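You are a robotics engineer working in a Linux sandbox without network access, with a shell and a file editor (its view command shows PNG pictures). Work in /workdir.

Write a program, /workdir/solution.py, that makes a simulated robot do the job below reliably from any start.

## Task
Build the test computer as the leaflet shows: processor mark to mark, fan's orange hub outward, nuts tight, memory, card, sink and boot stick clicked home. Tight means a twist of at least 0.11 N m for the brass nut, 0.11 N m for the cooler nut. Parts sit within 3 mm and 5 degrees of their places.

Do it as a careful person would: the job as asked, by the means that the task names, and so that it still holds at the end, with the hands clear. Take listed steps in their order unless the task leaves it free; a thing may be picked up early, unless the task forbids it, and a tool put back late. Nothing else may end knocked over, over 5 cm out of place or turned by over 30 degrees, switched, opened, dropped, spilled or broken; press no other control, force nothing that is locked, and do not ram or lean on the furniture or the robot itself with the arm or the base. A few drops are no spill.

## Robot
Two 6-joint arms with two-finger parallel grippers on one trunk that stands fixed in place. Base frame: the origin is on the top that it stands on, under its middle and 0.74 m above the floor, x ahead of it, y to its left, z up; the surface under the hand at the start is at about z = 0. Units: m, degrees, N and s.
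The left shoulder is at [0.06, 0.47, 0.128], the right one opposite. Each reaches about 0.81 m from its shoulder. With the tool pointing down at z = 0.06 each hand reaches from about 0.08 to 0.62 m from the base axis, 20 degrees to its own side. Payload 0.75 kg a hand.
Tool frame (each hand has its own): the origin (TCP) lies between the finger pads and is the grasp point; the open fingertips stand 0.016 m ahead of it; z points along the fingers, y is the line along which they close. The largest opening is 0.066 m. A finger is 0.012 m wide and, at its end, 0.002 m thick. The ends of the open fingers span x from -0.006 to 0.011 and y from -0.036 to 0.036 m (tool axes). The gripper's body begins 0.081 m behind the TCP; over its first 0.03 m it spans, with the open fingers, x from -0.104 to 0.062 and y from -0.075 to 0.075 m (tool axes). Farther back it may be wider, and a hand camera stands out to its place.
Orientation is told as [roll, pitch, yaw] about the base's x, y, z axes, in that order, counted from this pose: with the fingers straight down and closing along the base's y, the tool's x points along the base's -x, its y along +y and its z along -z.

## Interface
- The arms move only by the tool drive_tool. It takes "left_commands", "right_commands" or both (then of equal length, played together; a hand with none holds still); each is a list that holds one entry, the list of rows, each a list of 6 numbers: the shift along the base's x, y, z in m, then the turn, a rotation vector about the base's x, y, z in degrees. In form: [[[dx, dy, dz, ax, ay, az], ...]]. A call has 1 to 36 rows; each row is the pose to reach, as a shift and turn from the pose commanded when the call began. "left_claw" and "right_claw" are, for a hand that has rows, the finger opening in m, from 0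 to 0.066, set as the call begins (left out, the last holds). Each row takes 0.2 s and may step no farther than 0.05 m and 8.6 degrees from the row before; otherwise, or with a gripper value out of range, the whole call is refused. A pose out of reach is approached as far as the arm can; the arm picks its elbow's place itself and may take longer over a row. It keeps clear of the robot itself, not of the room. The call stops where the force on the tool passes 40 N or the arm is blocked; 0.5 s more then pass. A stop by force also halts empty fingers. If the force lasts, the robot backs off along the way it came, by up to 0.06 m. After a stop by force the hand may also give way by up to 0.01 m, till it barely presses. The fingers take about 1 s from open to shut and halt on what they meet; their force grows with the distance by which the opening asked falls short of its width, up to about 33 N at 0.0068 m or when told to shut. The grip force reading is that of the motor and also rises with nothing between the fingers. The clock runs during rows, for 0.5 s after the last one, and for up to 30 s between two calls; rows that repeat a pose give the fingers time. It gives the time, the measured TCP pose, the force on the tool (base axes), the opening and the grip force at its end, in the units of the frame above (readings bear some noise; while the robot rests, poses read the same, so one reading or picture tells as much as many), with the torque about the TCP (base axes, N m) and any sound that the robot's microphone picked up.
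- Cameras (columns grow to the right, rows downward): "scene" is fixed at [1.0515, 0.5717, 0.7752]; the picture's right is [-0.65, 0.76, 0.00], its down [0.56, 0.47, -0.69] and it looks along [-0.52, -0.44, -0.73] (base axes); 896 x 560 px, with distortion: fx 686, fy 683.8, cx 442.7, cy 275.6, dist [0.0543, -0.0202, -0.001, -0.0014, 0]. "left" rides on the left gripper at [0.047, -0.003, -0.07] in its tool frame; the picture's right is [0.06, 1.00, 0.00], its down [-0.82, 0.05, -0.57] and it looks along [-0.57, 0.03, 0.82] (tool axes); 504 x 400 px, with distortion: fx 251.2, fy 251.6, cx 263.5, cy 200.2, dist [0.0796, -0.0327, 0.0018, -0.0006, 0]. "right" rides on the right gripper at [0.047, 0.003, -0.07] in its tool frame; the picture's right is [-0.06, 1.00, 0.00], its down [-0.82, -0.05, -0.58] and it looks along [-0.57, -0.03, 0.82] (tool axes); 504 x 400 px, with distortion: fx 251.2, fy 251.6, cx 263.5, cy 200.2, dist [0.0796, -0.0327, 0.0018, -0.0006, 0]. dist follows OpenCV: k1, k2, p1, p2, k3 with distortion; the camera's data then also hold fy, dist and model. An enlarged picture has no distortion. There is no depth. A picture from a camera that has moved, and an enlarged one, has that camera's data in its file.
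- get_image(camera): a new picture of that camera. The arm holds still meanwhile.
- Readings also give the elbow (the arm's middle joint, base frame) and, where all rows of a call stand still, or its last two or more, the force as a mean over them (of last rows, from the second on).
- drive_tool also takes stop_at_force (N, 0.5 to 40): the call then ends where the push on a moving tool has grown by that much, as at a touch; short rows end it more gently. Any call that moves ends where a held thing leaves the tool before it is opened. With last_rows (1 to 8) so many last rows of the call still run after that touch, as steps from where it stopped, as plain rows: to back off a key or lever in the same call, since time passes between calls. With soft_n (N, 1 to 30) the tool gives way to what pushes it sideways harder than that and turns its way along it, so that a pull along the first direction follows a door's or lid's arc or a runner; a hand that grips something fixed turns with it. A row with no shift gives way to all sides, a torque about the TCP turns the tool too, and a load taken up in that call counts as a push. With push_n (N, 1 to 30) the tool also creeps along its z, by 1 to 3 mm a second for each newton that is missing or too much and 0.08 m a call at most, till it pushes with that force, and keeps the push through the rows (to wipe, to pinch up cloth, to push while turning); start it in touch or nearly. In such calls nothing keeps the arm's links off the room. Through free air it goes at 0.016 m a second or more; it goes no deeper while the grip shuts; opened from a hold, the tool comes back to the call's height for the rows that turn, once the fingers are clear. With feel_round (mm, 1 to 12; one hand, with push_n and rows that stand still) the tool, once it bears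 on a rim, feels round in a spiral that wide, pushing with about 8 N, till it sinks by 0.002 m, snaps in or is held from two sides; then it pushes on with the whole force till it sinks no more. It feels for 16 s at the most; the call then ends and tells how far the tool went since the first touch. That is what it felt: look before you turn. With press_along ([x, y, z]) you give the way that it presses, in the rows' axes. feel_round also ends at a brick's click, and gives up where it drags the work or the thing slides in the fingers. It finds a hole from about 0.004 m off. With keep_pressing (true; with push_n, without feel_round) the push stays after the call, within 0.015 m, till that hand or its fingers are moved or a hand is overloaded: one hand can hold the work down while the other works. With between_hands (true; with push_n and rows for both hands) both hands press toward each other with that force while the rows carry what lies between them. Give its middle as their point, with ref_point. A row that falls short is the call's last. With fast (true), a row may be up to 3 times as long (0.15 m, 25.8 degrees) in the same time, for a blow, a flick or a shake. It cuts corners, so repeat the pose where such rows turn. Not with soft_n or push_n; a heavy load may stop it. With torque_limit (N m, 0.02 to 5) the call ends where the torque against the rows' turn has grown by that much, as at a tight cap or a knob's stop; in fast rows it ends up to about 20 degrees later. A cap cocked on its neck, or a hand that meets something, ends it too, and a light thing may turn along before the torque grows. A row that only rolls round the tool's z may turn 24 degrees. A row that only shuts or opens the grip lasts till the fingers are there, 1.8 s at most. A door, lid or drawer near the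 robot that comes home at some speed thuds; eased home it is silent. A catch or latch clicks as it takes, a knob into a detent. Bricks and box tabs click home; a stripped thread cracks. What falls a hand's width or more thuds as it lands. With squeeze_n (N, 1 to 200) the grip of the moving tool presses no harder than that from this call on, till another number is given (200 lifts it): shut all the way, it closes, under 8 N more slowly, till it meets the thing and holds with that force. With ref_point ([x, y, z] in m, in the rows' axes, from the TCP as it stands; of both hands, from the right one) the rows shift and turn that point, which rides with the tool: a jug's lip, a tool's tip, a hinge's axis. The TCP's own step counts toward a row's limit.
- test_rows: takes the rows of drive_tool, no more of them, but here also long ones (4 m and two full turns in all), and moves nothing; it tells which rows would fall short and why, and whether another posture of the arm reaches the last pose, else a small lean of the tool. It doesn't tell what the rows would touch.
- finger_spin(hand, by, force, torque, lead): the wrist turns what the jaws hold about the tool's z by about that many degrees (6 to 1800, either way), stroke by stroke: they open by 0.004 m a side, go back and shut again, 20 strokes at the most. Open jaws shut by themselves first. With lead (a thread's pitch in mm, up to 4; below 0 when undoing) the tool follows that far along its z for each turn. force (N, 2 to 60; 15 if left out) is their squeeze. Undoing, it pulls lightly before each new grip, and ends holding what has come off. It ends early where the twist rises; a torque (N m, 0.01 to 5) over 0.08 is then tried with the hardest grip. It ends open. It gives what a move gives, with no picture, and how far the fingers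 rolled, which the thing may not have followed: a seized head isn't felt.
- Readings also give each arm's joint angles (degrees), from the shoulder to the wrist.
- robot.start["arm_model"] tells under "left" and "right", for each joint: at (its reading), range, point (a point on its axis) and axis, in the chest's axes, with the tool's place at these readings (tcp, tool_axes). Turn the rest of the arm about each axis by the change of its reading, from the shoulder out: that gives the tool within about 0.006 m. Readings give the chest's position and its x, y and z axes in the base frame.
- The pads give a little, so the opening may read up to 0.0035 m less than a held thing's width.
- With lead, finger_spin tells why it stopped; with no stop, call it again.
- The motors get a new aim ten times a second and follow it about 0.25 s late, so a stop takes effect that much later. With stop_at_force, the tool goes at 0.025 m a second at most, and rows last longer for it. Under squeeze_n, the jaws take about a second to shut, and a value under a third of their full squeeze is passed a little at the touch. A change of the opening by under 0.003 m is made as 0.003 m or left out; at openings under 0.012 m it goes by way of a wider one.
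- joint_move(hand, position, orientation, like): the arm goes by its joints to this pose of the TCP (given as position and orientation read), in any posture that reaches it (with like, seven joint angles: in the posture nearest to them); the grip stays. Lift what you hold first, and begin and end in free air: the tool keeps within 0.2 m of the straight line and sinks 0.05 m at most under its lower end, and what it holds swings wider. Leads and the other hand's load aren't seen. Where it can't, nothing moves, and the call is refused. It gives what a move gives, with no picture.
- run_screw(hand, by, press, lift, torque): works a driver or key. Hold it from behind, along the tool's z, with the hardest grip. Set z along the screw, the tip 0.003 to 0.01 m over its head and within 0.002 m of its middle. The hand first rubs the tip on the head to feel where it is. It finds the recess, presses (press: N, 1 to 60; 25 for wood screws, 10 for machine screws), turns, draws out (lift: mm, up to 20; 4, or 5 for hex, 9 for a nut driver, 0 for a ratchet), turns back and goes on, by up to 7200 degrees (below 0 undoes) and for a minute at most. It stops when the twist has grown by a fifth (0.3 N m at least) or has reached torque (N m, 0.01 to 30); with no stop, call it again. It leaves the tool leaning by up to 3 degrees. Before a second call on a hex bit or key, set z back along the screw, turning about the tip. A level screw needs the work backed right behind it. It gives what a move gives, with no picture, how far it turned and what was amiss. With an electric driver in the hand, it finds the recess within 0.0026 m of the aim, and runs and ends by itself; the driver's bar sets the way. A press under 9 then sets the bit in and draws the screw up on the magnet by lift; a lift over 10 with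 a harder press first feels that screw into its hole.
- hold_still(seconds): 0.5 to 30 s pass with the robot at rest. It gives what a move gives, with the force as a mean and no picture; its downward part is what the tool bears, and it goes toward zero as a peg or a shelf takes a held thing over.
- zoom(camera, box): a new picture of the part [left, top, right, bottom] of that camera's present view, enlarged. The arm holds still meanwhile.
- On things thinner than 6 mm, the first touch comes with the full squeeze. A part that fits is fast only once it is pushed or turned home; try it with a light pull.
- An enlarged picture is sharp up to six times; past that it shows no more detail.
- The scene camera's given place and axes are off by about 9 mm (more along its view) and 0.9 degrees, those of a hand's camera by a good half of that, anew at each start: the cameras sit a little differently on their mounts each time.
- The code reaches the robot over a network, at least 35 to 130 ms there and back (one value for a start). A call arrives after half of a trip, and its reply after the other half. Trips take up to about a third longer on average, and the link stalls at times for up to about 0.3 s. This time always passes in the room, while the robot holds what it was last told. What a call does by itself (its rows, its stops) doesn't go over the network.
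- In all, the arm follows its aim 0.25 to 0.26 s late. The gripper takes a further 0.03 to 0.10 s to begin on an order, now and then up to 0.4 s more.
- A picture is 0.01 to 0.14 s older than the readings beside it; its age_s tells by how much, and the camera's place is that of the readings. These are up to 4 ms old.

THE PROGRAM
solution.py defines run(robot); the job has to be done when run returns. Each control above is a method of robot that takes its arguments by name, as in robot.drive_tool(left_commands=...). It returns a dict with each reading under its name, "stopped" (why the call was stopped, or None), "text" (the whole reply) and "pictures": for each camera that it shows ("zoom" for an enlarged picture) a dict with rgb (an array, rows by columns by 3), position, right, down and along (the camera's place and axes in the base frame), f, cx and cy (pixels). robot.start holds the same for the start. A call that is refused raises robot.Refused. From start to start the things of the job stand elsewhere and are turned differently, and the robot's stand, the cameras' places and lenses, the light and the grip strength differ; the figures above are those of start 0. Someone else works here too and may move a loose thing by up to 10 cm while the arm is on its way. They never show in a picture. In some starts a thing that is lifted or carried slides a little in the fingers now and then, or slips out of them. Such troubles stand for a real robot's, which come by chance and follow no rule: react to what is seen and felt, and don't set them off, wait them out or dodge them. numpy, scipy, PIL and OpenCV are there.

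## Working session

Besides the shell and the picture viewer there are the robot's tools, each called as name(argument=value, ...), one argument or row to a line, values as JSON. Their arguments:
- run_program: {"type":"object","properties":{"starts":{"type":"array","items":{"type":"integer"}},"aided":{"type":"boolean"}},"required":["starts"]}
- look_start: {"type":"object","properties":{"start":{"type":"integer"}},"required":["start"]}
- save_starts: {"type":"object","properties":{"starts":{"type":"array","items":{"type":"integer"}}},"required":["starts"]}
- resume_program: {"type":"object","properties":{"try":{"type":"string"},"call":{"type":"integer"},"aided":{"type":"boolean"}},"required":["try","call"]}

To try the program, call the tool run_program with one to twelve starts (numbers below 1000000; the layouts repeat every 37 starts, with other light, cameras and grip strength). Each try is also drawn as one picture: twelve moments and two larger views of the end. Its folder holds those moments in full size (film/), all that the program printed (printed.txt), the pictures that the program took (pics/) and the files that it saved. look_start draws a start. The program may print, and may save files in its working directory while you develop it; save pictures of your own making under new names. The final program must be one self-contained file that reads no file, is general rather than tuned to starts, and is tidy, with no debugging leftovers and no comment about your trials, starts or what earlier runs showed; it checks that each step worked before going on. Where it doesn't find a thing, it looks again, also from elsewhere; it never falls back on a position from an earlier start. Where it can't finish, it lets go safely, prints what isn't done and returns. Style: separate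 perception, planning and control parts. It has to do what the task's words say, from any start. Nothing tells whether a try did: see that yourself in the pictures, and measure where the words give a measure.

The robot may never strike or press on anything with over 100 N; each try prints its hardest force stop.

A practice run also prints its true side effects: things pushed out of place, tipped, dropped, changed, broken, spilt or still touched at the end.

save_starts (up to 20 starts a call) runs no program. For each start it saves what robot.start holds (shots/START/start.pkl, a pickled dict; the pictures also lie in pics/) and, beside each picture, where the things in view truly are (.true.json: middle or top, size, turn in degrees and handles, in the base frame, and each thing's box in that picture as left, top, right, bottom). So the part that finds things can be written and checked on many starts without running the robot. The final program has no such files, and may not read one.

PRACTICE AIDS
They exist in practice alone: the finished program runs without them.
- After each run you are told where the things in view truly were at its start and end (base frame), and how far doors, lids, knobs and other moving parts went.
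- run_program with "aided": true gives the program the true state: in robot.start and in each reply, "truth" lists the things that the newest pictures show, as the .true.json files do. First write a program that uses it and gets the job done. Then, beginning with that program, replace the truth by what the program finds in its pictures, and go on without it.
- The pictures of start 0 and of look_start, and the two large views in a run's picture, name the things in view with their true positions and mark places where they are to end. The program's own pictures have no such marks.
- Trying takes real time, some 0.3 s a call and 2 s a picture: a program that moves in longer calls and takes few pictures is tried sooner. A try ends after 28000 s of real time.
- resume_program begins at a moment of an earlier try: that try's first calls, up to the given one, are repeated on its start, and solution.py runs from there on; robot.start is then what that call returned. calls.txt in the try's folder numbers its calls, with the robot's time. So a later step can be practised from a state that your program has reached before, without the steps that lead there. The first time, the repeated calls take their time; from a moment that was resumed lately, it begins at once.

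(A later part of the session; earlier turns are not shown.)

```bash
cd /workdir; sed -n 1,390p src/g_planning.py
```

```text
# ======================================================================================
# Planning: which hand takes a part how, and by which way the arm goes
# ======================================================================================

USABLE_STRETCH = 0.597
TAKING, LEAVING, STAND_OFF = 3 * MM, 2.5 * MM, 4 * MM
BOARD_SPOTS = ((-54, 25, 0), (-54, -5, 0), (-54, 55, 0), (-54, 80, 0), (60, 12, 0), (-10, -66, 0), (-15, 60, 0))
PEDESTALS = ((5, 101.8, 31), (-12, 101.8, 31), (22, 101.8, 31))
PULLS = np.array([[-30, -21, 0], [-31, 17, 0]]) * MM
ASIDE_XS, ASIDE_YS = (-230, -175, -60, 40), (170, 300, 400, 500)
PLATE_SPOTS = ((-25, 125, 12), (-70, 135, 12), (-20, 105, 12))


class Trouble(Exception):
    """A step didn't work out."""


class NoRoute(Trouble):
    """No grasp brings a part from where it is to its seat."""


def posture_cost(arm, tools):
    """How awkward tool poses are for an arm; infinite where it can't take them."""
    joints, stretch = arm.joints_for(tools)
    cost = 0.09 / np.maximum(FULL_STRETCH + 0.005 - stretch, 0.001) + 0.5 * (joints[..., 3] / (90 * DEG)) ** 2
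    cost += (np.maximum(38 * DEG - joints[..., 4], 0) / (12 * DEG)) ** 2 + 0.3 * (joints[..., 5] / (150 * DEG)) ** 4
    return np.where((stretch < USABLE_STRETCH) & ((joints > JOINT_LOW) & (joints < JOINT_HIGH)).all(axis=-1), cost, np.inf)


def lean_cost(tools):
    """Hands and cameras that look straight down work best."""
    sight = 0.82 * tools[..., 2, 2] - 0.57 * tools[..., 2, 0]
    lean, slant = (np.arccos(np.clip(-cosine, -1, 1)) for cosine in (tools[..., 2, 2], sight))
    return (lean / (30 * DEG)) ** 2 + 0.5 * (slant / (60 * DEG)) ** 2


def closeness_cost(bodies, obstacles, least, ample):
    free = gap(skin(bodies), obstacles, ample)
    if free < max(0.5 * least - 1.2 * MM, -0.2 * MM):
        return np.inf
    return 2 * ((ample - free) / (ample - least)) ** 2 + 2 * max(least - free, 0) / MM


def hand_cost(tool, opening, obstacles, leeway=0.0):
    """How cramped a hand is among obstacles, if the fingertips want some more leeway; infinite where it touches one."""
    bodies = hand_bodies(tool, opening)
    cost = closeness_cost(bodies[2:], obstacles, 2 * MM, 12 * MM)
    return cost if cost == np.inf else cost + 0.5 * closeness_cost(bodies[:2], obstacles, 0.3 * MM + leeway, 2.5 * MM + leeway)


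def repeat_cost(arm, tools):
    """Tool poses like those that an arm has tried in vain are shunned, the more so the oftener it has."""
    count = sum((np.linalg.norm(tools[..., :3, 3] - tried[:3, 3], axis=-1) < 8 * MM)
                & (np.abs(tools[..., :3, 1] @ tried[:3, 1]) > 0.94) for tried in arm.tried)
    return np.maximum(2 * count - 1, 0) ** 2


def link_cost(arm, tool, obstacles):
    """How close an arm's links come to the obstacles other than the first, which is the table."""
    return closeness_cost(list(zip(LINKS, arm.links_at(arm.joints_for(tool)[0]))), obstacles[1:], 10 * MM, 30 * MM)


@dataclass
class Stance:
    """An arm with a grasp on a part that stands at a place."""
    arm: Arm
    grasp: np.ndarray
    width: float
    place: np.ndarray
    cost: float

    @property
    def tool(self):
        return self.place @ self.grasp


def roomy_opening(world, part, stance, tools=None):
    """A comfortable opening for fingers in a stance, or as near to it as the things round them allow."""
    obstacles = world.obstacles([part]) + [(part.shape, stance.place)]
    for margin in np.array([7, 5.5, 4]) * MM:
        opening = opened(stance.width, margin + 2.5 * MM)
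        hands = [body for tool in ([stance.tool] if tools is None else tools)
                 for height in (0, 0.012) for body in hand_bodies(raised(height)(tool), opening)]
        if gap(skin(hands), obstacles, MM) > 0.15 * MM:
            return opened(stance.width, margin)
    return opened(stance.width, TAKING)


def pivot_cost(kind, places, tools):
    """How hard a part's weight tries to swing it about the line between the pads, or to prise them apart."""
    lever = places[..., :3, :3] @ kind.middle + places[..., :3, 3] - tools[..., :3, :3] @ PAD - tools[..., :3, 3]
    torque = kind.weight * np.cross(lever, Z)
    return ((torque * tools[..., :3, 1]).sum(axis=-1) / 0.03) ** 2 + (np.linalg.norm(torque, axis=-1) / 0.17) ** 6


class Access:
    """What each of some grasps costs one arm, at the best of some places of the part and through moves from there."""

    def __init__(self, arm, kind, grasps, places, moves, obstacles, margin):
        self.arm, self.kind, self.grasps, self.places = arm, kind, grasps, np.array(places)
        self.obstacles, self.margin, self.known = obstacles, margin, {}
        self.tools = np.array([[move(place) @ grasps.tools for move in moves] for place in places])
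        self.rough = posture_cost(arm, self.tools).max(axis=1) + lean_cost(self.tools[:, 0])
        self.rough += pivot_cost(kind, self.places[:, None], self.tools[:, 0]) + grasps.costs / 2
        self.rough += repeat_cost(arm, self.tools[:, 0])
        self.leeway = 1.6 * MM if kind.screws and margin == TAKING else 0.0

    @property
    def least(self):
        return self.rough.min(axis=0)

    def only(self, place):
        result = copy(self)
        result.places, result.tools, result.rough = (each[[place]] for each in (self.places, self.tools, self.rough))
        return result

    def crowding(self, place, index):
        tools = self.tools[place, :, index]
        key = fingerprint(tools[0])
            opening = opened(self.grasps.widths[index], self.margin)
            cost = 0.0 if self.grasps.free(index, self.kind.shape) else np.inf
            for tool in tools:
                cost = cost if cost == np.inf else max(cost, hand_cost(tool, opening, self.obstacles, self.leeway))
            if cost < np.inf:
                shut = hand_bodies(tools[0], self.grasps.widths[index])[:2]
                cost = max(cost, 0.5 * closeness_cost(shut, self.obstacles, 0.3 * MM, 2.5 * MM))
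                cost += link_cost(self.arm, tools[0], self.obstacles)
            self.known[key] = cost

    def stance(self, index):
        best, cost = 0, np.inf
        for place in np.argsort(self.rough[:, index]):
            if self.rough[place, index] >= cost:
                break
            total = self.rough[place, index] + self.crowding(place, index)
            if total < cost:
                best, cost = place, total
        return Stance(self.arm, self.grasps.tools[index], self.grasps.widths[index], self.places[best], cost)


class Anyhow:
    """Stands in for an Access where an arm only holds a part for a while, so that its grasp has to suit no place."""

    def __init__(self, arm, kind, obstacles):
        self.arm, self.kind, self.grasps, self.obstacles = arm, kind, kind.grasps, obstacles
        self.least = kind.grasps.costs / 2

    def stance(self, index):
        cost = self.least[index] if self.grasps.free(index, self.kind.shape) else np.inf
        return Stance(self.arm, self.grasps.tools[index], self.grasps.widths[index], None, cost)


@dataclass
class Route:
    """A part's way to its seat: stances for taking and leaving it in turn. Hands may meet in the air."""
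    stances: list
    extra: float = 0.0
    in_air: bool = False

    @property
    def cost(self):
        return sum(stance.cost for stance in self.stances) + self.extra


NO_ROUTE = Route([], 60.0)


def cheaper(*routes):
    return min(routes, key=lambda route: route.cost)


def direct_route(take, leave, best):
    """One grasp that serves at both ends, if that beats the best route so far."""
    first = take.least
    bounds = first + leave.least
    for rank, index in enumerate(np.argsort(bounds)):
        if bounds[index] >= best.cost * (0.92 - rank / 1500 if best.stances else 1):
            break
        end = leave.stance(index)
        if end.cost + first[index] < best.cost:
            best = cheaper(best, Route([take.stance(index), end]))
    return best


def set_down_route(take, drop, lift, leave, best, extra=3.0):
    """The part is set down at one of the places that drop and lift share, and taken anew."""
    second = (lift.rough + leave.least).min(axis=1)
    bounds = (take.least + drop.rough).min(axis=1) + second + extra
    for rank, place in enumerate(np.argsort(bounds)[:30]):
        if bounds[place] >= (0.85 - 0.02 * rank * bool(best.stances)) * best.cost:
            break
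        there = direct_route(take, drop.only(place), Route([], best.cost - second[place] - extra))
        if there.stances:
            onward = direct_route(lift.only(place), leave, Route([], best.cost - there.cost - extra))
            if onward.stances:
                best = Route(there.stances + onward.stances, extra)
    return best


def backed(tool, distance):
    return tool @ shift(-Z * distance)


def clash_cost(shape, giving, taking, room=TAKING):
    """How close two hands come to each other as one takes a part over and the other draws back."""
    cost = 0.0
    for backs in ((0, 0), (0, 0.018), (0.018, 0), (0, 0.04), (0.04, 0)):
        first, second = (hand_bodies(backed(stance.grasp, back), opened(stance.width, margin))
                         for stance, back, margin in zip((giving, taking), backs, (LEAVING, room)))
        if gap(skin(first + second, 2), [(shape, at())], MM) < MM:
            return np.inf
        cost = max(cost, closeness_cost(first[2:], second, 7 * MM, 20 * MM) + closeness_cost(first[:2], second, 3 * MM, 10 * MM))
        if cost == np.inf:
            break
    return cost


def meeting_opening(shape, giving, taking):
    """The widest opening of the taking hand that brings the hands hardly closer to each other."""
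    least = clash_cost(shape, giving, taking)
    margins = (margin for margin in np.array([9, 7, 5]) * MM if clash_cost(shape, giving, taking, margin) < least + 1)
    return opened(taking.width, next(margins, TAKING))


def meeting(world, kind, giving, taking, obstacles):
    """Stances of the two hands at the best place in the air for passing a part."""
    across = unit(giving.grasp[:3, 2] - taking.grasp[:3, 2])
    middle = (giving.grasp[:3, 3] + taking.grasp[:3, 3]) / 2
    ahead = -Y * giving.arm.side
    lined = Rotation.align_vectors([ahead], [across])[0].as_matrix()
    turns = [rot(Z * yaw * DEG) @ rot(X * tip * DEG) @ rot(ahead * roll * DEG) @ lined
             for yaw, tip, roll in product((-20, 0, 20), (-25, 0, 25), range(0, 360, 20))]
    spots = list(product((0.34, 0.42), (-0.08, 0, 0.08), (0.23, 0.29)))
    places = world.stand.pose @ np.array([shift(spot) @ pose(turn) @ shift(-middle) for spot in spots for turn in turns])
    costs = np.zeros((2, len(places)))
    for cost, stance in zip(costs, (giving, taking)):
        tools = places @ stance.grasp
        cost += np.maximum(posture_cost(stance.arm, tools), posture_cost(stance.arm, backed(tools, 0.05)))
        cost += 0.05 * lean_cost(tools) + pivot_cost(kind, places, tools)
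    for index in np.argsort(costs.sum(axis=0))[:25]:
        if costs[:, index].sum() == np.inf:
            break
        pair = [Stance(stance.arm, stance.grasp, stance.width, places[index], cost)
                for stance, cost in zip((giving, taking), costs[:, index])]
        left, right = (stance.arm.bodies(stance.arm.joints_for(stance.tool)[0]) for stance in pair)
        moving = skin(left + right + [(kind.shape, places[index])], 3)
        if min(gap(moving, obstacles, 0.03), gap(skin(left[-2:], 2), right, 0.03), gap(skin(right[-2:], 2), left, 0.03)) >= 0.03:
            return pair
    return None


def passing_costs(giving, taking):
    """For each pair of two hands' grasps, roughly how awkward it is to hold a part with both."""
    def apart(point):
        ends = [grasps.tools[:, :3] @ np.r_[point, 1] for grasps in (giving, taking)]
        return np.linalg.norm(ends[0][:, None] - ends[1][None], axis=2)

    palms = apart(-0.1 * Z)
    crossed = np.abs(giving.tools[:, :3, 1] @ taking.tools[:, :3, 1].T) < 0.2
    crossed &= giving.tools[:, :3, 2] @ taking.tools[:, :3, 2].T < -0.5
    return np.where((palms > 0.1) & (crossed | (apart(PAD) > 0.009)), (np.maximum(0.16 - palms, 0) / 0.03) ** 2, np.inf)


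def air_route(world, take, leave, best, extra=3.0):
    """The part passes from one hand to the other in the air."""
    extras = extra + passing_costs(take.grasps, leave.grasps)
    least, stances, effort = (take.least, leave.least), ({}, {}), 0
    bounds = least[0][:, None] + least[1][None] + extras + 3
    while bounds.min() < best.cost - 0.5 and effort < (400 if best.stances else 1500):
        pair = np.unravel_index(bounds.argmin(), bounds.shape)
        fresh = [side for side in (0, 1) if pair[side] not in stances[side]]
        if fresh:
            side, index = fresh[0], pair[fresh[0]]
            stances[side][index] = (take, leave)[side].stance(index)
            (bounds, bounds.T)[side][index] += stances[side][index].cost - least[side][index]
            effort += 0.2
            continue
        bounds[pair], giving, taking = np.inf, stances[0][pair[0]], stances[1][pair[1]]
        route = Route([giving, taking], extras[pair] + clash_cost(take.kind.shape, giving, taking), True)
        effort += 1
        if route.cost + 3 < best.cost - 0.5:
            meet = meeting(world, take.kind, giving, taking, leave.obstacles)
            effort += 15
            if meet:
                route.stances[1:1] = meet
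                best = cheaper(best, route)
    return best


def relay_route(world, take, leave):
    """The other hand holds the part for a while, so that the first one can take it anew."""
    helper = Anyhow(world.other(take.arm), take.kind, leave.obstacles)
    helper.least = helper.least + ((take.least - take.least.min())[:, None] + passing_costs(take.grasps, helper.grasps)).min(axis=0)
    for _ in range(8):
        onward = air_route(world, helper, leave, NO_ROUTE)
        if not onward.stances:
            break
        unlike = np.abs(helper.grasps.tools - onward.stances[0].grasp)
        chosen = copy(helper)
        chosen.least = np.where(unlike.max(axis=(1, 2)) == 0, helper.least, np.inf)
        there = air_route(world, take, chosen, NO_ROUTE)
        if there.stances:
            return Route(there.stances + onward.stances[1:], there.extra + onward.extra, True)
        helper.least = np.where((unlike[:, :3, 3].max(axis=1) < 6 * MM) & (unlike.max(axis=(1, 2)) < 0.4), np.inf, helper.least)
    return NO_ROUTE


def stands_firm(relief, shape, place):
    """Whether a shape is borne on all sides of its middle, even if it is set down a little off."""
    foot = shape.skin[shape.skin[:, 2] < 0.3 * MM] @ place[:3, :3].T
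    reaches = foot @ np.array([rot(Z * turn * DEG)[0] for turn in range(0, 360, 30)]).T
    borne = [relief.under(place[:3, 3] + foot + 3 * MM * slip) > place[2, 3] - MM for slip in (X, -X, Y, -Y)]
    return all(each.any() and reaches[each].max(axis=0).min() > 3.5 * MM for each in borne)


def parking_places(world, part, obstacles):
    """Free places on the board and on the frame's plate where a part may stand for a while; for the card, on its end."""
    if part.kind is CARD:
        on_end = pose(rot(X * 90 * DEG), -Z * part.shape.low[1]) @ shift(-part.kind.middle * [1, 0, 1])
        places = [at(x, y, TRAY_FLOOR, yaw) @ on_end for x, y, yaw in product((-20, 30, 80), (-260, -320, -380), range(0, 360, 30))]
        return [place for place in places if gap(carry(place, part.shape.skin) + 9 * MM * Z, obstacles, 8 * MM) >= 8 * MM]
    bases = [world.frame.pose @ at(*spot) for spot in PLATE_SPOTS]
    if world.board.parent is world.frame:
        spots = BOARD_SPOTS + (PEDESTALS if part.shape.high[2] < 0.02 else ())
        spots += tuple(product((-45, -10, 55), (-66, -35, 20, 50, 68), [0])) if part.kind.screws else ()
        bases += [world.board.pose @ at(*spot) for spot in spots]
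    if world.cooler.parent is world.board and part.kind.screws:
        bases.append(world.cooler.pose @ at(z=106.1))
    places = [base @ at(yaw=yaw) for base in bases for yaw in np.arange(0, 360 / len(part.kind.alike), 15)]
    points, relief = part.shape.skin[::len(part.shape.skin) // 500 + 1], Relief(obstacles, BENCH_LOW, BENCH_HIGH)
    return [place for place in places if gap(carry(place, points) + 2.5 * MM * Z, obstacles, 2.4 * MM) >= 2.4 * MM
            and stands_firm(relief, part.shape, place)]


def held_grasp(world, part):
    return Grasps(inverse(part.local)[None], np.array([world.holder(part).opening + MM]), np.zeros(1), {0: True})


def takings(world, part, grasps, obstacles):
    """Each arm's access to a part where it lies. The fingers may cant one that has play in its holder."""
    cants = (0, -part.kind.play, part.kind.play) if part.kind.play and not part.moved else (0,)
    places = [part.pose @ turn_about(Y * cant * DEG, 3.5 * MM * Z) for cant in cants]
    takes = [Access(arm, part.kind, grasps, places, [raised(0), raised(0.03)], obstacles, TAKING) for arm in world.arms.values()]
    for take in takes:
        take.rough[1:] += 2
    return takes


def plan_route(world, part, seat):
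    """The easiest way to bring a part from where it lies, or from the hand that has it, to its seat."""
    kind, obstacles, holder = part.kind, world.obstacles(world.family(part)), world.holder(part)
    parking = cache(lambda: parking_places(world, part, obstacles) if kind.stands or kind is CARD else [])

    def leaving(arm, grasps):
        moves = [raised(kind.let_go * MM), raised((kind.mouth + 10) * MM)]
        return Access(arm, kind, grasps, [seat.pose @ turn for turn in kind.alike], moves, obstacles, LEAVING)

    def better(best, takes):
        for take in takes:
            best = direct_route(take, leaves[take.arm] if take.grasps is kind.grasps else leaving(take.arm, take.grasps), best)
        for take, leave in sorted(product(takes, leaves.values()), key=lambda pair: pair[0].least.min() + pair[1].least.min()):
            least = take.least.min() + leave.least.min()
            if least + 7 < best.cost and parking():
                drop = Access(take.arm, kind, take.grasps, parking(), [raised(0)], obstacles, LEAVING)
                lift = Access(leave.arm, kind, leave.grasps, parking(), [raised(0)], obstacles, TAKING)
                best = set_down_route(take, drop, lift, leave, best)
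            if take.arm is not leave.arm and least + 9 < best.cost:
                best = air_route(world, take, leave, best, 6.0 if kind.stands else 3.0)
        return best

    leaves = {arm: leaving(arm, kind.grasps) for arm in world.arms.values()}
    if holder:
        takes = [Access(holder, kind, held_grasp(world, part), [part.pose], [raised(0)], [], 0)]
        takes[0].rough[:] = 0
    else:
        takes = takings(world, part, kind.grasps, obstacles)
    best = better(NO_ROUTE, takes)
    lying = not holder and part.moved and best.cost > 25 and kind.lying_grasps(part.pose)
    if lying:
        takes = takings(world, part, lying, obstacles) + takes
        best = better(best, takes[:2])
    for take in takes:
        if best.cost > 45 and take.least.min() + leaves[take.arm].least.min() < 30:
            best = cheaper(best, relay_route(world, take, leaves[take.arm]))
    if not best.stances:
        raise NoRoute(f"no way to bring the {part.name} to its place")
    return best
```

```bash
cd /workdir; sed -n 391,770p src/g_planning.py
```

```text
def plan_stroke(world, nut, seat):
    """The best long clockwise stroke about a seated nut: the stance where it starts, and its angle."""
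    step, count = 7.5, 48
    every, obstacles = nut.kind.grasps, world.obstacles([nut])
    chosen = (every.tools[:, 1, 1] > 0.999) & (every.costs < 0.5)
    grasps = Grasps(every.tools[chosen], every.widths[chosen], every.costs[chosen])
    places = [seat.pose @ at(yaw=-step * index) for index in range(count)]
    runs = (np.arange(count)[:, None] + np.arange(25)) % count

    def best_run(costs, jumps):
        worst = np.maximum.accumulate(np.maximum(costs[runs[:, 1:]], costs[:, None]) + jumps[runs[:, :-1]], axis=1)
        scores = worst + 330 / (step * np.arange(1, 25))
        first, length = np.unravel_index(scores.argmin(), scores.shape)
        return scores.min(), first, step * (length + 1) * DEG

    options = []
    for arm in world.arms.values():
        access = Access(arm, nut.kind, grasps, places, [raised(0)], obstacles, LEAVING)
        joints = arm.joints_for(access.tools[:, 0])[0]
        jumps = np.where(np.abs(np.roll(joints, -1, axis=0) - joints).max(axis=2) > 25 * DEG, np.inf, 0)
        options += [(best_run(access.rough[:, index], jumps[:, index])[0], access, index, jumps[:, index])
                    for index in range(len(grasps.tools))]
    best, angle = Stance(None, None, 0, None, np.inf), 0
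    for bound, access, index, jumps in sorted(options, key=lambda option: option[0]):
        if bound >= best.cost:
            break
        costs = [cost + access.crowding(place, index) if cost < best.cost else np.inf
                 for place, cost in enumerate(access.rough[:, index])]
        score, first, length = best_run(np.array(costs), jumps)
        if score < best.cost:
            best, angle = Stance(access.arm, grasps.tools[index], grasps.widths[index], places[first], score), length
    if best.arm is None:
        raise Trouble(f"no room to turn the {nut.name}")
    return best, angle


def best_stance(accesses):
    best = Stance(None, None, 0, None, np.inf)
    for access in accesses:
        bounds = access.least
        for index in np.argsort(bounds):
            if bounds[index] >= best.cost:
                break
            best = min(best, access.stance(index), key=lambda stance: stance.cost)
    if best.arm is None:
        raise Trouble("no room for the hand")
    return best


def stance_at(world, tools, width, place, moves, obstacles, margin):
    """The best of some tool poses, given relative to a place, for either arm."""
    grasps = Grasps(np.array(tools), np.full(len(tools), width), np.zeros(len(tools)), dict.fromkeys(range(len(tools)), True))
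    weightless = replace(COIN, weight=0)
    return best_stance(Access(arm, weightless, grasps, [place], moves, obstacles, margin) for arm in world.arms.values())


def hand_axes(leans):
    """Orientations of a hand that closes along a level line."""
    return [rot(Z * yaw * DEG) @ rot(Y * lean * DEG) @ DOWN for yaw, lean in product(range(0, 360, 15), leans)]


def plan_press(world, part):
    """The stance in which the tips of the shut fingers touch the top of a seated part."""
    crown = np.r_[np.array(part.kind.crown) * MM, 0]
    crown[2] = part.shape.top_near(crown[:2])
    tools = [pose(axes, crown - (TIP @ axes.T)[(TIP @ axes[2]).argmin()]) for axes in hand_axes(np.arange(-45, 46, 10))]
    return stance_at(world, tools, 0, part.pose, [raised(-2 * MM), raised(0.02)], world.obstacles([part]), 0)


def plan_drag(world):
    """How to pull the frame a little nearer to the arms by a standoff: a stance and the move, or None."""
    x, y = carry(inverse(world.stand.pose), world.frame.pose[:3, 3])[:2]
    if x < 0.43:
        return None
    obstacles = world.obstacles([world.frame]) + [(Shape(world.frame.shape.solids[1:3]), world.frame.pose)]
    for index in (0, 1) if y > 0.015 else (1, 0):
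        standoff, move = np.array(STANDOFFS[index]) * MM, PULLS[index] * min((x - 0.41) / 0.033, 1)
        tools = [pose(axes, np.r_[standoff, 0.0205] - axes @ PAD) for axes in hand_axes(np.arange(-40, 41, 10))]
        with suppress(Trouble):
            return stance_at(world, tools, 8.5 * MM, world.frame.pose, [raised(0), partial(np.dot, shift(move))],
                             obstacles, 2 * TAKING), move
    return None


@dataclass
class Swing:
    """A way to raise a part that lies flat about one of its edges: the tool's poses, the width that it grips,
    and the part's poses before and after."""
    arm: Arm
    tools: np.ndarray
    width: float
    before: np.ndarray
    after: np.ndarray
    cost: float


def lies_flat(part):
    """Whether a part that is too broad for the fingers lies on its broad side."""
    return part.kind in (FAN, CARD, DRIVE) and abs(part.pose[2, (part.shape.high - part.shape.low).argmin()]) > 0.8


def stood_off(tool, distance):
    """A scooping tool's pose on its way in: short of the slab's edge, and drawn back along its fingers."""
    return shift(-STAND_OFF * unit(tool[:3, 2] * [1, 1, 0])) @ backed(tool, distance)


def best_swing(world, part, swings, opening, approach=()):
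    """Of some swings, the one that is easiest for its arm and leaves the hand the most room, also on its way in."""
    obstacles, best = world.obstacles([part]), None
    for swing in swings:
        smooth = np.abs(np.diff(swing.arm.joints_for(swing.tools)[0], axis=0)).max() < 30 * DEG
        swing.cost += posture_cost(swing.arm, swing.tools).max() + repeat_cost(swing.arm, swing.tools[0]) if smooth else np.inf
    for swing in sorted(swings, key=lambda swing: swing.cost):
        bound = best.cost if best else 60
        if swing.cost >= bound:
            break
        base = swing.cost
        for tool in list(swing.tools[::3]) + [stood_off(swing.tools[0], distance) for distance in approach]:
            if swing.cost < bound:
                swing.cost = max(swing.cost, base + hand_cost(tool, opening, obstacles) + link_cost(swing.arm, tool, obstacles))
        best = swing if swing.cost < bound else best
    if best is None:
        raise Trouble(f"no room to raise the {part.name}")
    return best


def plan_rearing(world, card):
    """Lift the card by the tab of its bracket until it stands on its far end. At first the pads slip round on the tab."""
    place, swings = card.pose, []
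    spin, angles = unit(np.cross(place[:3, 1], Z)), np.linspace(0, np.arccos(place[2, 1]), 13)
    hinge = min(carry(place, np.array([[0, -80, 58], [30, -80, 58]]) * MM), key=lambda corner: corner[2])
    places = [turn_about(spin * angle, hinge) @ place for angle in angles]
    for arm, (grasp, _), slip in product(world.arms.values(), CARD_TAB.tools(-X * np.sign(place[2, 0])), (35, 50, 65)):
        tools = np.array([turn_about(-spin * min(angle, slip * DEG), carry(each @ grasp, PAD)) @ each @ grasp
                          for angle, each in zip(angles, places)])
        cost = slip / 20 + max(lean_cost(tools)) / 2 + hand_cost(tools[0], NARROWEST, [card.body])
        swings.append(Swing(arm, tools, CARD_TAB.width * MM, place, places[-1], cost))
    return best_swing(world, card, swings, NARROWEST)


def plan_scoop(world, part, move=np.zeros(3)):
    """Slip one open finger under an edge of a slab that stands out over its support, and lift that edge so far
    that the slab comes to lie along the fingers as they shut. The slab may be thought of as moved."""
    place, half, below, swings = shift(move) @ part.pose, (part.shape.high - part.shape.low) / 2, world.bodies([part]), []
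    thin = half.argmin()
    up = place[:3, thin] * np.sign(place[2, thin])
    for axis, sign, slope in product({0, 1, 2} - {thin}, (1, -1), np.radians([28, 33, 39, 46])):
        ahead, length = sign * place[:3, axis], 2 * half[axis]
        spin, angle = np.cross(up, ahead), slope + np.arcsin(ahead[2])
        hinge = part.middle + move + ahead * half[axis] - up * half[thin]
        along, across = rot(spin * angle) @ ahead, rot(spin * angle) @ up
        rise = np.arcsin(max(np.sin(angle) - (WIDEST / 2 - half[thin]) * np.cos(angle) / length, 0))
        lift = (ahead - rot(spin * rise) @ ahead) * length + 2 * MM * ahead
        for aside, side in product((0, -0.4, 0.4, -0.75, 0.75), (1, -1)):
            edge = hinge - ahead * length + aside * half[3 - axis - thin] * spin
            axes = np.c_[np.cross(side * across, along), side * across, along]
            front = pose(axes, edge + across * WIDEST / 2 - axes @ TIP.mean(axis=0))
            blade = skin([hand_bodies(shift(-back * ahead) @ front, WIDEST)[side > 0] for back in (0, STAND_OFF)], 3)
            depths = list(takewhile(lambda depth: gap(blade + along * depth, below, MM) > 0.4 * MM, np.arange(6, 15, 2) * MM))
            if not depths:
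                continue
            tools = np.array([shift(along * depths[-1] + share * lift) @ front for share in np.linspace(0, 1, 4)])
            after = shift(lift + across * (WIDEST / 2 - half[thin])) @ turn_about(spin * angle, edge) @ place
            after = max((after @ turn for turn in part.kind.same), key=lambda each: (inverse(each) @ tools[-1])[2, 3])
            cost = (slope / (14 * DEG) - 1.8) ** 2 * 3 + (4 - depths[-1] / (3.5 * MM)) ** 2 + 4 * aside ** 2
            cost += (part.shape.high[2] - (inverse(after) @ tools[-1])[2, 3]) / (40 * MM)
            swings += [Swing(arm, tools, 2 * half[thin], place, after, cost) for arm in world.arms.values()]
    return best_swing(world, part, swings, WIDEST, (0, 0.015, 0.03))


def plan_shove(world, part):
    """How to slide a slab with the shut fingertips to where a finger gets under it more easily: a stance and the move, or None."""
    def scoop_cost(move):
        with suppress(Trouble):
            return plan_scoop(world, part, move).cost
        return np.inf

    half, obstacles, best = (part.shape.high - part.shape.low) / 2, world.obstacles([part]), None
    points, bound = carry(part.pose, part.shape.skin[::3]) + MM * Z, min(scoop_cost(np.zeros(3)) - 9, 40)
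    for axis, sign in product({0, 1, 2} - {half.argmin()}, (1, -1)):
        ahead = sign * part.pose[:3, axis]
        touch = part.middle - ahead * (half[axis] + 2 * STAND_OFF) - Z * (half.min() - 3 * MM)
        tools = [pose(axes, touch - axes @ TIP.mean(axis=0)) for axes in hand_axes(np.arange(-45, 46, 15))]
        tools = [tool for tool in tools if gap(skin(hand_bodies(tool, 0), 3), [part.body], 3 * MM) > 2 * MM]
        for distance in takewhile(lambda far: bound > 5 and gap(points + far * ahead, obstacles, MM) > 0, np.arange(12, 61, 12) * MM):
            cost, move = scoop_cost(distance * ahead) + distance / (20 * MM), (distance + STAND_OFF) * ahead
            with suppress(Trouble):
                stance = cost < bound and stance_at(world, tools, 0, at(), [raised(0), partial(np.dot, shift(move))], obstacles, 0)
                if stance and cost + stance.cost / 3 < bound:
                    best, bound = (stance, move), cost + stance.cost / 3
    return best


def plan_pick(world, part, ignored=None):
    """A stance for taking a part up at all."""
    obstacles = world.obstacles([part, ignored])
    return best_stance(take for grasps in (part.kind.grasps, part.kind.lying_grasps(part.pose)) if grasps
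                       for take in takings(world, part, grasps, obstacles))


def blocker_of(world, part):
    """A loose part that has to be moved before the fingers can get at another one, or None."""
    loose = [each for each in world.parts if each.known and each.parent is world.table and each.kind.stands and each is not part]
    for other in [None] + sorted(loose, key=lambda each: np.linalg.norm(each.middle - part.middle))[:5]:
        with suppress(Trouble):
            plan_pick(world, part, other)
            return other
    return None


def plan_aside(world, part, shunned=None):
    """A stance for leaving a held part in its holder, or else on a free spot of the table, as upright as may be
    and away from a part that is shunned."""
    arm, obstacles = world.holder(part), world.obstacles(world.family(part))
    choices = [[part.holder]] if part.holder is not None else []
    for _, attitudes in groupby(part.kind.attitudes, lambda axes: round(axes[2, 2])):
        places = [at(x, y * arm.side, yaw=yaw) @ pose(axes, -Z * (part.shape.corners @ axes[2]).min())
                  for axes in attitudes for x, y, yaw in product(ASIDE_XS, ASIDE_YS, (0, 120, 240))
                  if x > -200 or y < 350]
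        choices.append([place for place in places
                        if gap(carry(place, part.shape.skin[::4]) + 9 * MM * Z, obstacles, 8 * MM) >= 8 * MM])
    if shunned:
        choices = [[place for place in places if np.linalg.norm(place[:3, 3] - shunned.middle) > 0.17] for places in choices]
    for places in filter(None, choices):
        stance = Access(arm, part.kind, held_grasp(world, part), places, [raised(0), raised(0.03)], obstacles, LEAVING).stance(0)
        if stance.cost < 30:
            return stance
    raise Trouble(f"no place to put the {part.name} down")


def raised(height):
    return lambda place: shift(Z * height) @ place


def line(arm, start, end, step=15 * MM):
    """Joint angles along a straight line of the tool, without its start."""
    move, turn = difference(start, end)
    count = int(max(np.linalg.norm(move) / step, np.linalg.norm(turn) / (5 * DEG))) + 1
    tools = np.array([between(start, end, (index + 1) / count) for index in range(count)])
    return list(np.clip(arm.joints_for(tools)[0], JOINT_LOW - 4 * DEG, JOINT_HIGH + 4 * DEG))


def stride(start, end):
    """A length for the way between two sets of joint angles, in which turns of the tool count too."""
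    move, turn = difference(posture(start).tool, posture(end).tool)
    return max(np.linalg.norm(move), 0.32 * np.linalg.norm(turn), 0.2 * np.abs(end - start).max())


def paced(waypoints, longest, shortest):
    """Points along a path in joint space, closer together near its ends, with their distance from the nearer end."""
    fine = [waypoints[0]]
    for start, end in zip(waypoints, waypoints[1:]):
        count = int(np.abs(end - start).max() / (8 * DEG)) + 1
        fine += [start + (end - start) * (index + 1) / count for index in range(count)]
    marks = np.cumsum([0] + [stride(start, end) + 1e-9 for start, end in zip(fine, fine[1:])])
    spots = [0.0]
    while spots[-1] < marks[-1]:
        spots.append(spots[-1] + min(longest, shortest + 0.6 * spots[-1], shortest + 0.4 * (marks[-1] - spots[-1])))
    spots = np.array(spots[1:]) * marks[-1] / spots[-1]
    return np.array([np.interp(spots, marks, column) for column in np.transpose(fine)]).T, np.minimum(spots, marks[-1] - spots)


class Router:
    """Finds a way for one arm and its load past the things and the other arm."""
    MARGIN = 14 * MM

    def __init__(self, world, arm, opening):
        load = world.family(arm.tool)
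        self.arm = arm
        self.obstacles = world.obstacles(load) + world.other(arm).bodies()
        carried = [(thing.shape, inverse(arm.tool.pose) @ thing.pose) for thing in load]
        self.points = np.concatenate([skin(hand_bodies(at(), opening), 3)] + [
            carry(place, shape.skin[::len(shape.skin) // 700 + 1]) for shape, place in carried])

    def room(self, joints):
        *links, tool = self.arm.links_at(joints)
        return min(gap(carry(tool, self.points), self.obstacles, self.MARGIN),
                   gap(skin(zip(LINKS, links), 4), self.obstacles[1:], self.MARGIN))

    def shortfall(self, waypoints, least, enough):
        """By how much a path is more cramped than it should be, which near its ends is as much as they are.
        Infinite if it touches something, or falls short by more than enough."""
        worst = 0.0
        for joints, distance in zip(*paced(waypoints, 22 * MM, 8 * MM)):
            wanted = min(self.MARGIN - MM, least - 1.5 * MM + 0.08 * distance)
            short = wanted - self.room(joints)
            if short > min(enough, 2 * MM + 0.6 * max(wanted, 0)):
                return np.inf
            worst = max(worst, short)
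        return worst

    def arch(self, start, end, height, outward=False):
        """Straight up to a height, over to the other end, perhaps with the hand held out in between, and straight down."""
        arm = self.arm
        first, last = arm.links_at(start)[2], arm.links_at(end)[2]
        up, over = (shift(Z * max(height - tool[2, 3], 0)) @ tool for tool in (first, last))
        middle = [np.r_[(start[0] + end[0]) / 2, arm.joints_for(rest_pose(arm, 0.45, height))[0][1:]]] if outward else []
        return [start] + line(arm, first, up, 0.03) + middle + line(arm, over, over) + line(arm, over, last, 0.03)[:-1] + [end]

    def ways(self, start, end, lowest):
        if not lowest:
            yield [start, end]
        for height, outward in product((0.09, 0.14, 0.19, 0.25, 0.32, 0.39), (False, True)):
            if height >= max(lowest, 0.2 * outward):
                yield self.arch(start, end, height, outward)

    def detours(self, start, end):
        """Ways that leave one end, or both, at a slant."""
        random = np.random.default_rng(0)

        def slant(joints):
            tool, way = self.arm.links_at(joints)[2], unit(random.normal(size=3) + 0.7 * Z)
            return [joints] + line(self.arm, tool, shift(way * random.uniform(0.03, 0.13)) @ tool, 0.03)

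        for count in range(120):
            out, back = slant(start) if count % 3 != 1 else [start], slant(end) if count % 3 else [end]
            yield out[:-1] + self.arch(out[-1], back[-1], random.uniform(0.2, 0.42), random.random() < 0.5) + back[-2::-1]

    def way(self, start, end, lowest=0.0):
        """The first of some ever higher ways that is free, or else the least cramped, without its start."""
        least = min(self.room(start), self.room(end))
        best, worst = None, self.MARGIN
        for ways, ample in ((self.ways(start, end, lowest), 0), (self.detours(start, end), 4 * MM)):
            for waypoints in ways:
                shortfall = self.shortfall(waypoints, least, worst)
                if shortfall < worst:
                    best, worst = waypoints, shortfall
                if worst <= ample:
                    break
            if worst <= 6 * MM:
                break
        if best is None:
            raise Trouble(f"no free way for the {self.arm.name} arm")
        note("travel", self.arm.name, len(best), worst / MM) if worst > 0 else None
        return best[1:]


def way_out(world, arm, opening, room):
    """A short straight move to where the hand has some room at an opening. Empty if none is needed, or none is found."""
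    now, then = Router(world, arm, arm.opening), Router(world, arm, opening)
    tool, least = arm.tool.pose, min(now.room(arm.joints) - 1.5 * MM, room)
    if then.room(arm.joints) >= room:
        return []
    ways = (Z, unit(Z - tool[:3, 2]), unit(Z + 0.8 * unit(arm.shoulder.pose[:3, 3] - tool[:3, 3])))
    for distance, way in product((0.02, 0.04, 0.07, 0.11, 0.16), ways):
        waypoints = line(arm, tool, shift(way * distance) @ tool)
        if then.room(waypoints[-1]) >= room and min(map(now.room, waypoints)) >= least:
            return waypoints
    return []


def rest_pose(arm, reach=0.22, height=0.27):
    """The hand in front of its shoulder, out of the other's way and out of the scene camera's sight lines."""
    return arm.shoulder.pose @ pose(rot(Y * -12 * DEG) @ DOWN, [reach, 0.03 * arm.side, height - SHOULDER[2]])


def lookout(world, arm, point, distance, bearing=None):
    """A tool pose from which the arm's camera sees a point past the fingers, if need be from a given side; or None."""
    sight = unit(arm.camera.local[:3, :3] @ [0, -0.33, 1])
    tools, costs = [], []
    for heading, slant, roll in product(np.arange(-180, 180, 30), (0, 20, 40), np.arange(-180, 180, 30)):
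        along = rot(Z * heading * DEG) @ rot(Y * -slant * DEG) @ -Z
        turn = np.cross(sight, along)
        axes = rot(along * roll * DEG) @ rot(unit(turn) * np.arccos(sight @ along))
        tools.append(pose(axes, point - distance * along - axes @ arm.camera.local[:3, 3]))
        costs.append((slant / 40) ** 2 if bearing is None else 12 * np.sum((along - bearing) ** 2))
    tools = np.array(tools)
    costs = np.array(costs) + posture_cost(arm, tools) + 0.3 * lean_cost(tools)
    costs += np.abs(arm.joints_for(tools)[0] - arm.joints).max(axis=1) / (120 * DEG)
    router = Router(world, arm, WIDEST)
    for index in np.argsort(costs)[:40]:
        if costs[index] < np.inf and router.room(arm.joints_for(tools[index])[0]) >= router.MARGIN:
            return tools[index]
    return None
```

```bash
cd /workdir; grep -n "note(\|dd(\|DEBUG\|traceback" src/[a-f]*.py; sed -n 1,50p src/a_geometry.py; cat dev/dry.py; cat lg; cat py
```

```text
src/c_vision.py:390:    note("all", dd(at(), place), [(round(found.support, 2), found.count) for found in fits]) if DEBUG else None
src/e_estimate.py:70:    def add(self, node, doubt):
src/e_estimate.py:127:        self.shoulder = estimate.add(Node(stand, self.nominal), spread((3, 3, 1.5), (0.2, 0.2, 0.1)))
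src/e_estimate.py:128:        self.linkage = estimate.add(Linkage(self.shoulder), np.diag(np.radians([1.2, 0.5, 0.6, 3, 1.3, 2.7]) ** 2))
src/e_estimate.py:129:        self.tool = estimate.add(Node(self.linkage, at()), self.WOBBLE)
src/e_estimate.py:131:        self.camera = estimate.add(Node(self.tool, self.mount), spread((4, 4, 6.5), 0.4))
src/e_estimate.py:190:        self.table = estimate.add(Thing("trays", trays(), None, at()), spread(0, 0))
src/e_estimate.py:191:        self.stand = estimate.add(Node(self.table, at(-470)), spread((70, 70, 3), (0.2, 0.2, 2)))
src/e_estimate.py:192:        self.scene = estimate.add(Node(self.stand, camera_pose(start["pictures"]["scene"])), spread(9, 0.7))
src/e_estimate.py:195:        self.leaflet = self._add("leaflet", leaflet(), at())
src/e_estimate.py:196:        self.frame = self._add("frame", frame(), at(), doubt=spread((1, 1, 0.1), (0.05, 0.05, 0.4)))
src/e_estimate.py:211:    def _add(self, name, shape, place, kind=None, doubt=RESTING):
src/e_estimate.py:212:        self.things.append(self.estimate.add(Thing(name, shape, self.table, place, kind), doubt))
src/e_estimate.py:217:        part = self._add(name, kind.shape, at(60, 320) if holder is None else holder, kind)
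src/f_eyes.py:40:            note("crept", crept / MM) if crept > 0.6 * MM else None
src/f_eyes.py:70:        note("measure", view, root, things, found, seen)
src/f_eyes.py:83:        note("fingers", view, arm.tool, [], found, found.support > 0.6)
src/f_eyes.py:185:        note("locate", part.name, len(guesses), best.support, best.colours, best.witnesses, dd(at(), place))
src/f_eyes.py:201:            note("guess", part.name, np.round(place[:3, 3] / MM), found.support, found.count, colours[part.shape], max(colours.values())) if found.support > 0.45 else None
src/f_eyes.py:219:        note("twins", part.name, camera, scores, count)
from contextlib import suppress
from copy import copy
from dataclasses import dataclass, field, replace
from functools import cache, cached_property, partial
from itertools import groupby, product, takewhile

import cv2
import numpy as np
from scipy.spatial import ConvexHull
from scipy.spatial.transform import Rotation

# ======================================================================================
# Geometry
# ======================================================================================

MM = 0.001
DEG = np.pi / 180
X, Y, Z = np.eye(3)
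DOWN = np.diag([-1.0, 1.0, -1.0])


def rot(vector):
    return cv2.Rodrigues(np.asarray(vector, float))[0]


def rotvec(matrix):
    return Rotation.from_matrix(matrix[:3, :3]).as_rotvec()


def pose(rotation=None, position=(0, 0, 0)):
    result = np.eye(4)
    if rotation is not None:
        result[:3, :3] = rotation
    result[:3, 3] = position
    return result


def at(x=0.0, y=0.0, z=0.0, yaw=0.0):
    """A pose given in millimetres and degrees."""
    return pose(rot(Z * yaw * DEG), np.array([x, y, z]) * MM)


def shift(vector):
    return pose(None, vector)


def turn_about(vector, centre):
    rotation = rot(vector)
    return pose(rotation, centre - rotation @ centre)

"""kinematic dry run of the whole job: perfect arms, no pictures"""
import src,resource
from src import *
def dry(n,upto=18,quiet=True,prep=None,first=0):
    S=start(n)
    class R: start=S
    J=Job(R,S); w=J.world; sk=J.skills
    T=json.load(open(f'/workdir/shots/{n%37}/pics/000_scene.true.json'))['things']; F=next(t for t in T if t['name']=='test frame')
    w.stand.local=inverse(at(F['centre'][0]*1e3,F['centre'][1]*1e3,0,F['yaw']-90))
    from_truth(w,n)
    for p in w.parts:
        if p.local[2,3]==0 and abs(p.local[0,3]-.06)<1e-6:
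            p.local=next(at(x,y,4) for x,y in[(145,222),(145,259),(145,296),(145,333),(145,370),(90,300),(110,420)] if all(np.linalg.norm(q.local[:2,3]-np.array([x,y])*MM)>.025 for q in w.parts if q is not p))
        p.known=True
    def search(s,p,r): raise Missing('search')
    Skills.search=search
    msgs=[]
    def note_(kind,*a):
        if kind in('ROUTE','travel','STROKE','TROUBLE','SWING'): msgs.append((kind,)+a)
    src.note=note_
    def put(h,j,claw=None):
        h.arm.linkage.place(np.array(j))
        if claw is not None: h.arm.opening=claw if claw>0 else getattr(h,'want',0)
        return True
    Hand.follow=lambda h,wp,claw=None,**k: put(h,wp[-1],claw)
    Hand.nudge=lambda h,t,*a,**k: put(h,h.arm.joints_for(t)[0])
    Hand.play=lambda h,c,claw=None,**k: put(h,h.arm.joints,claw)
    Hand._jump=lambda h,c: True
    Hand.haul=lambda h,t: h.nudge(t)
    Hand.heard_click=True
    if not hasattr(Skills,'grip0'): Skills.grip0=Skills.grip
    def grip(s,hand,part,stance): hand.want=stance.width; Skills.grip0(s,hand,part,stance); hand.want=0
    Skills.grip=grip
    def swivel(s,hand,tools,claw,before,after=0): put(hand,hand.arm.joints_for(tools)[0][-1],claw or .0157); hand.reply={**hand.reply,hand.name+'_torque':[0,0,.15*after]}
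    Skills.swivel=swivel
    Skills.examine=lambda s,p:True
    E=J.eyes; E.inspect=lambda *a,**k:(True,True); E.confirm=E.measure=E.tell_apart=E.find_frame=E.view=lambda *a,**k:True
    for a in w.arms.values(): sk.rest(a)
    d=plan_drag(w)
    if d: sk.drag_frame(*d)
    out=[]
    for i,step in enumerate(J.steps[:upto]):
        if i<first:
            p=next(p for p in step.parts if p not in J.seated); p.parent,p.local=step.seat.base,step.seat.local; J.seated[p]=step.seat; continue
        if prep and i==first: prep(J)
        t=time.process_time(); msgs.clear()
        try: J.carry_out(step)
        except Trouble as e: msgs.append(('FAIL',str(e)))
        r='+'.join(''.join(f'{a}{c}' for a,c,_ in m[2])+('a' if m[3] else '') for m in msgs if m[0]=='ROUTE')
        tr=[round(m[3]) for m in msgs if m[0]=='travel' and m[3]>2]
        out.append(f'{i}:{r} {time.process_time()-t:.0f}s'+(f' T{tr}' if tr else '')+''.join(f' !!{m[1]}' for m in msgs if m[0] in('TROUBLE','FAIL'))[:150])
    return J,out
if __name__=='__main__':
    for n in map(int,sys.argv[1:]):
        J,out=dry(n); print(n,' | '.join(out),'RSS',resource.getrusage(0).ru_maxrss//1024,flush=True)
#!/bin/bash
# lg RUN [pattern-from] [n]: filtered log
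grep -v -E '#|crept|guess|haul|stroke |travel|stops so far|^.[0-9]+ [0-9]+. (lower|push|at grasp|sight) ' runs/$1/log.txt | sed -e 's/np.True_/T/g; s/np.False_/F/g; s/  */ /g' | cut -c1-170
#!/bin/bash
export PYTHONPATH=/workdir/dev:$PYTHONPATH OMP_NUM_THREADS=1 OPENBLAS_NUM_THREADS=1
rm -f /workdir/pics/t.png
exec python "$@"
```

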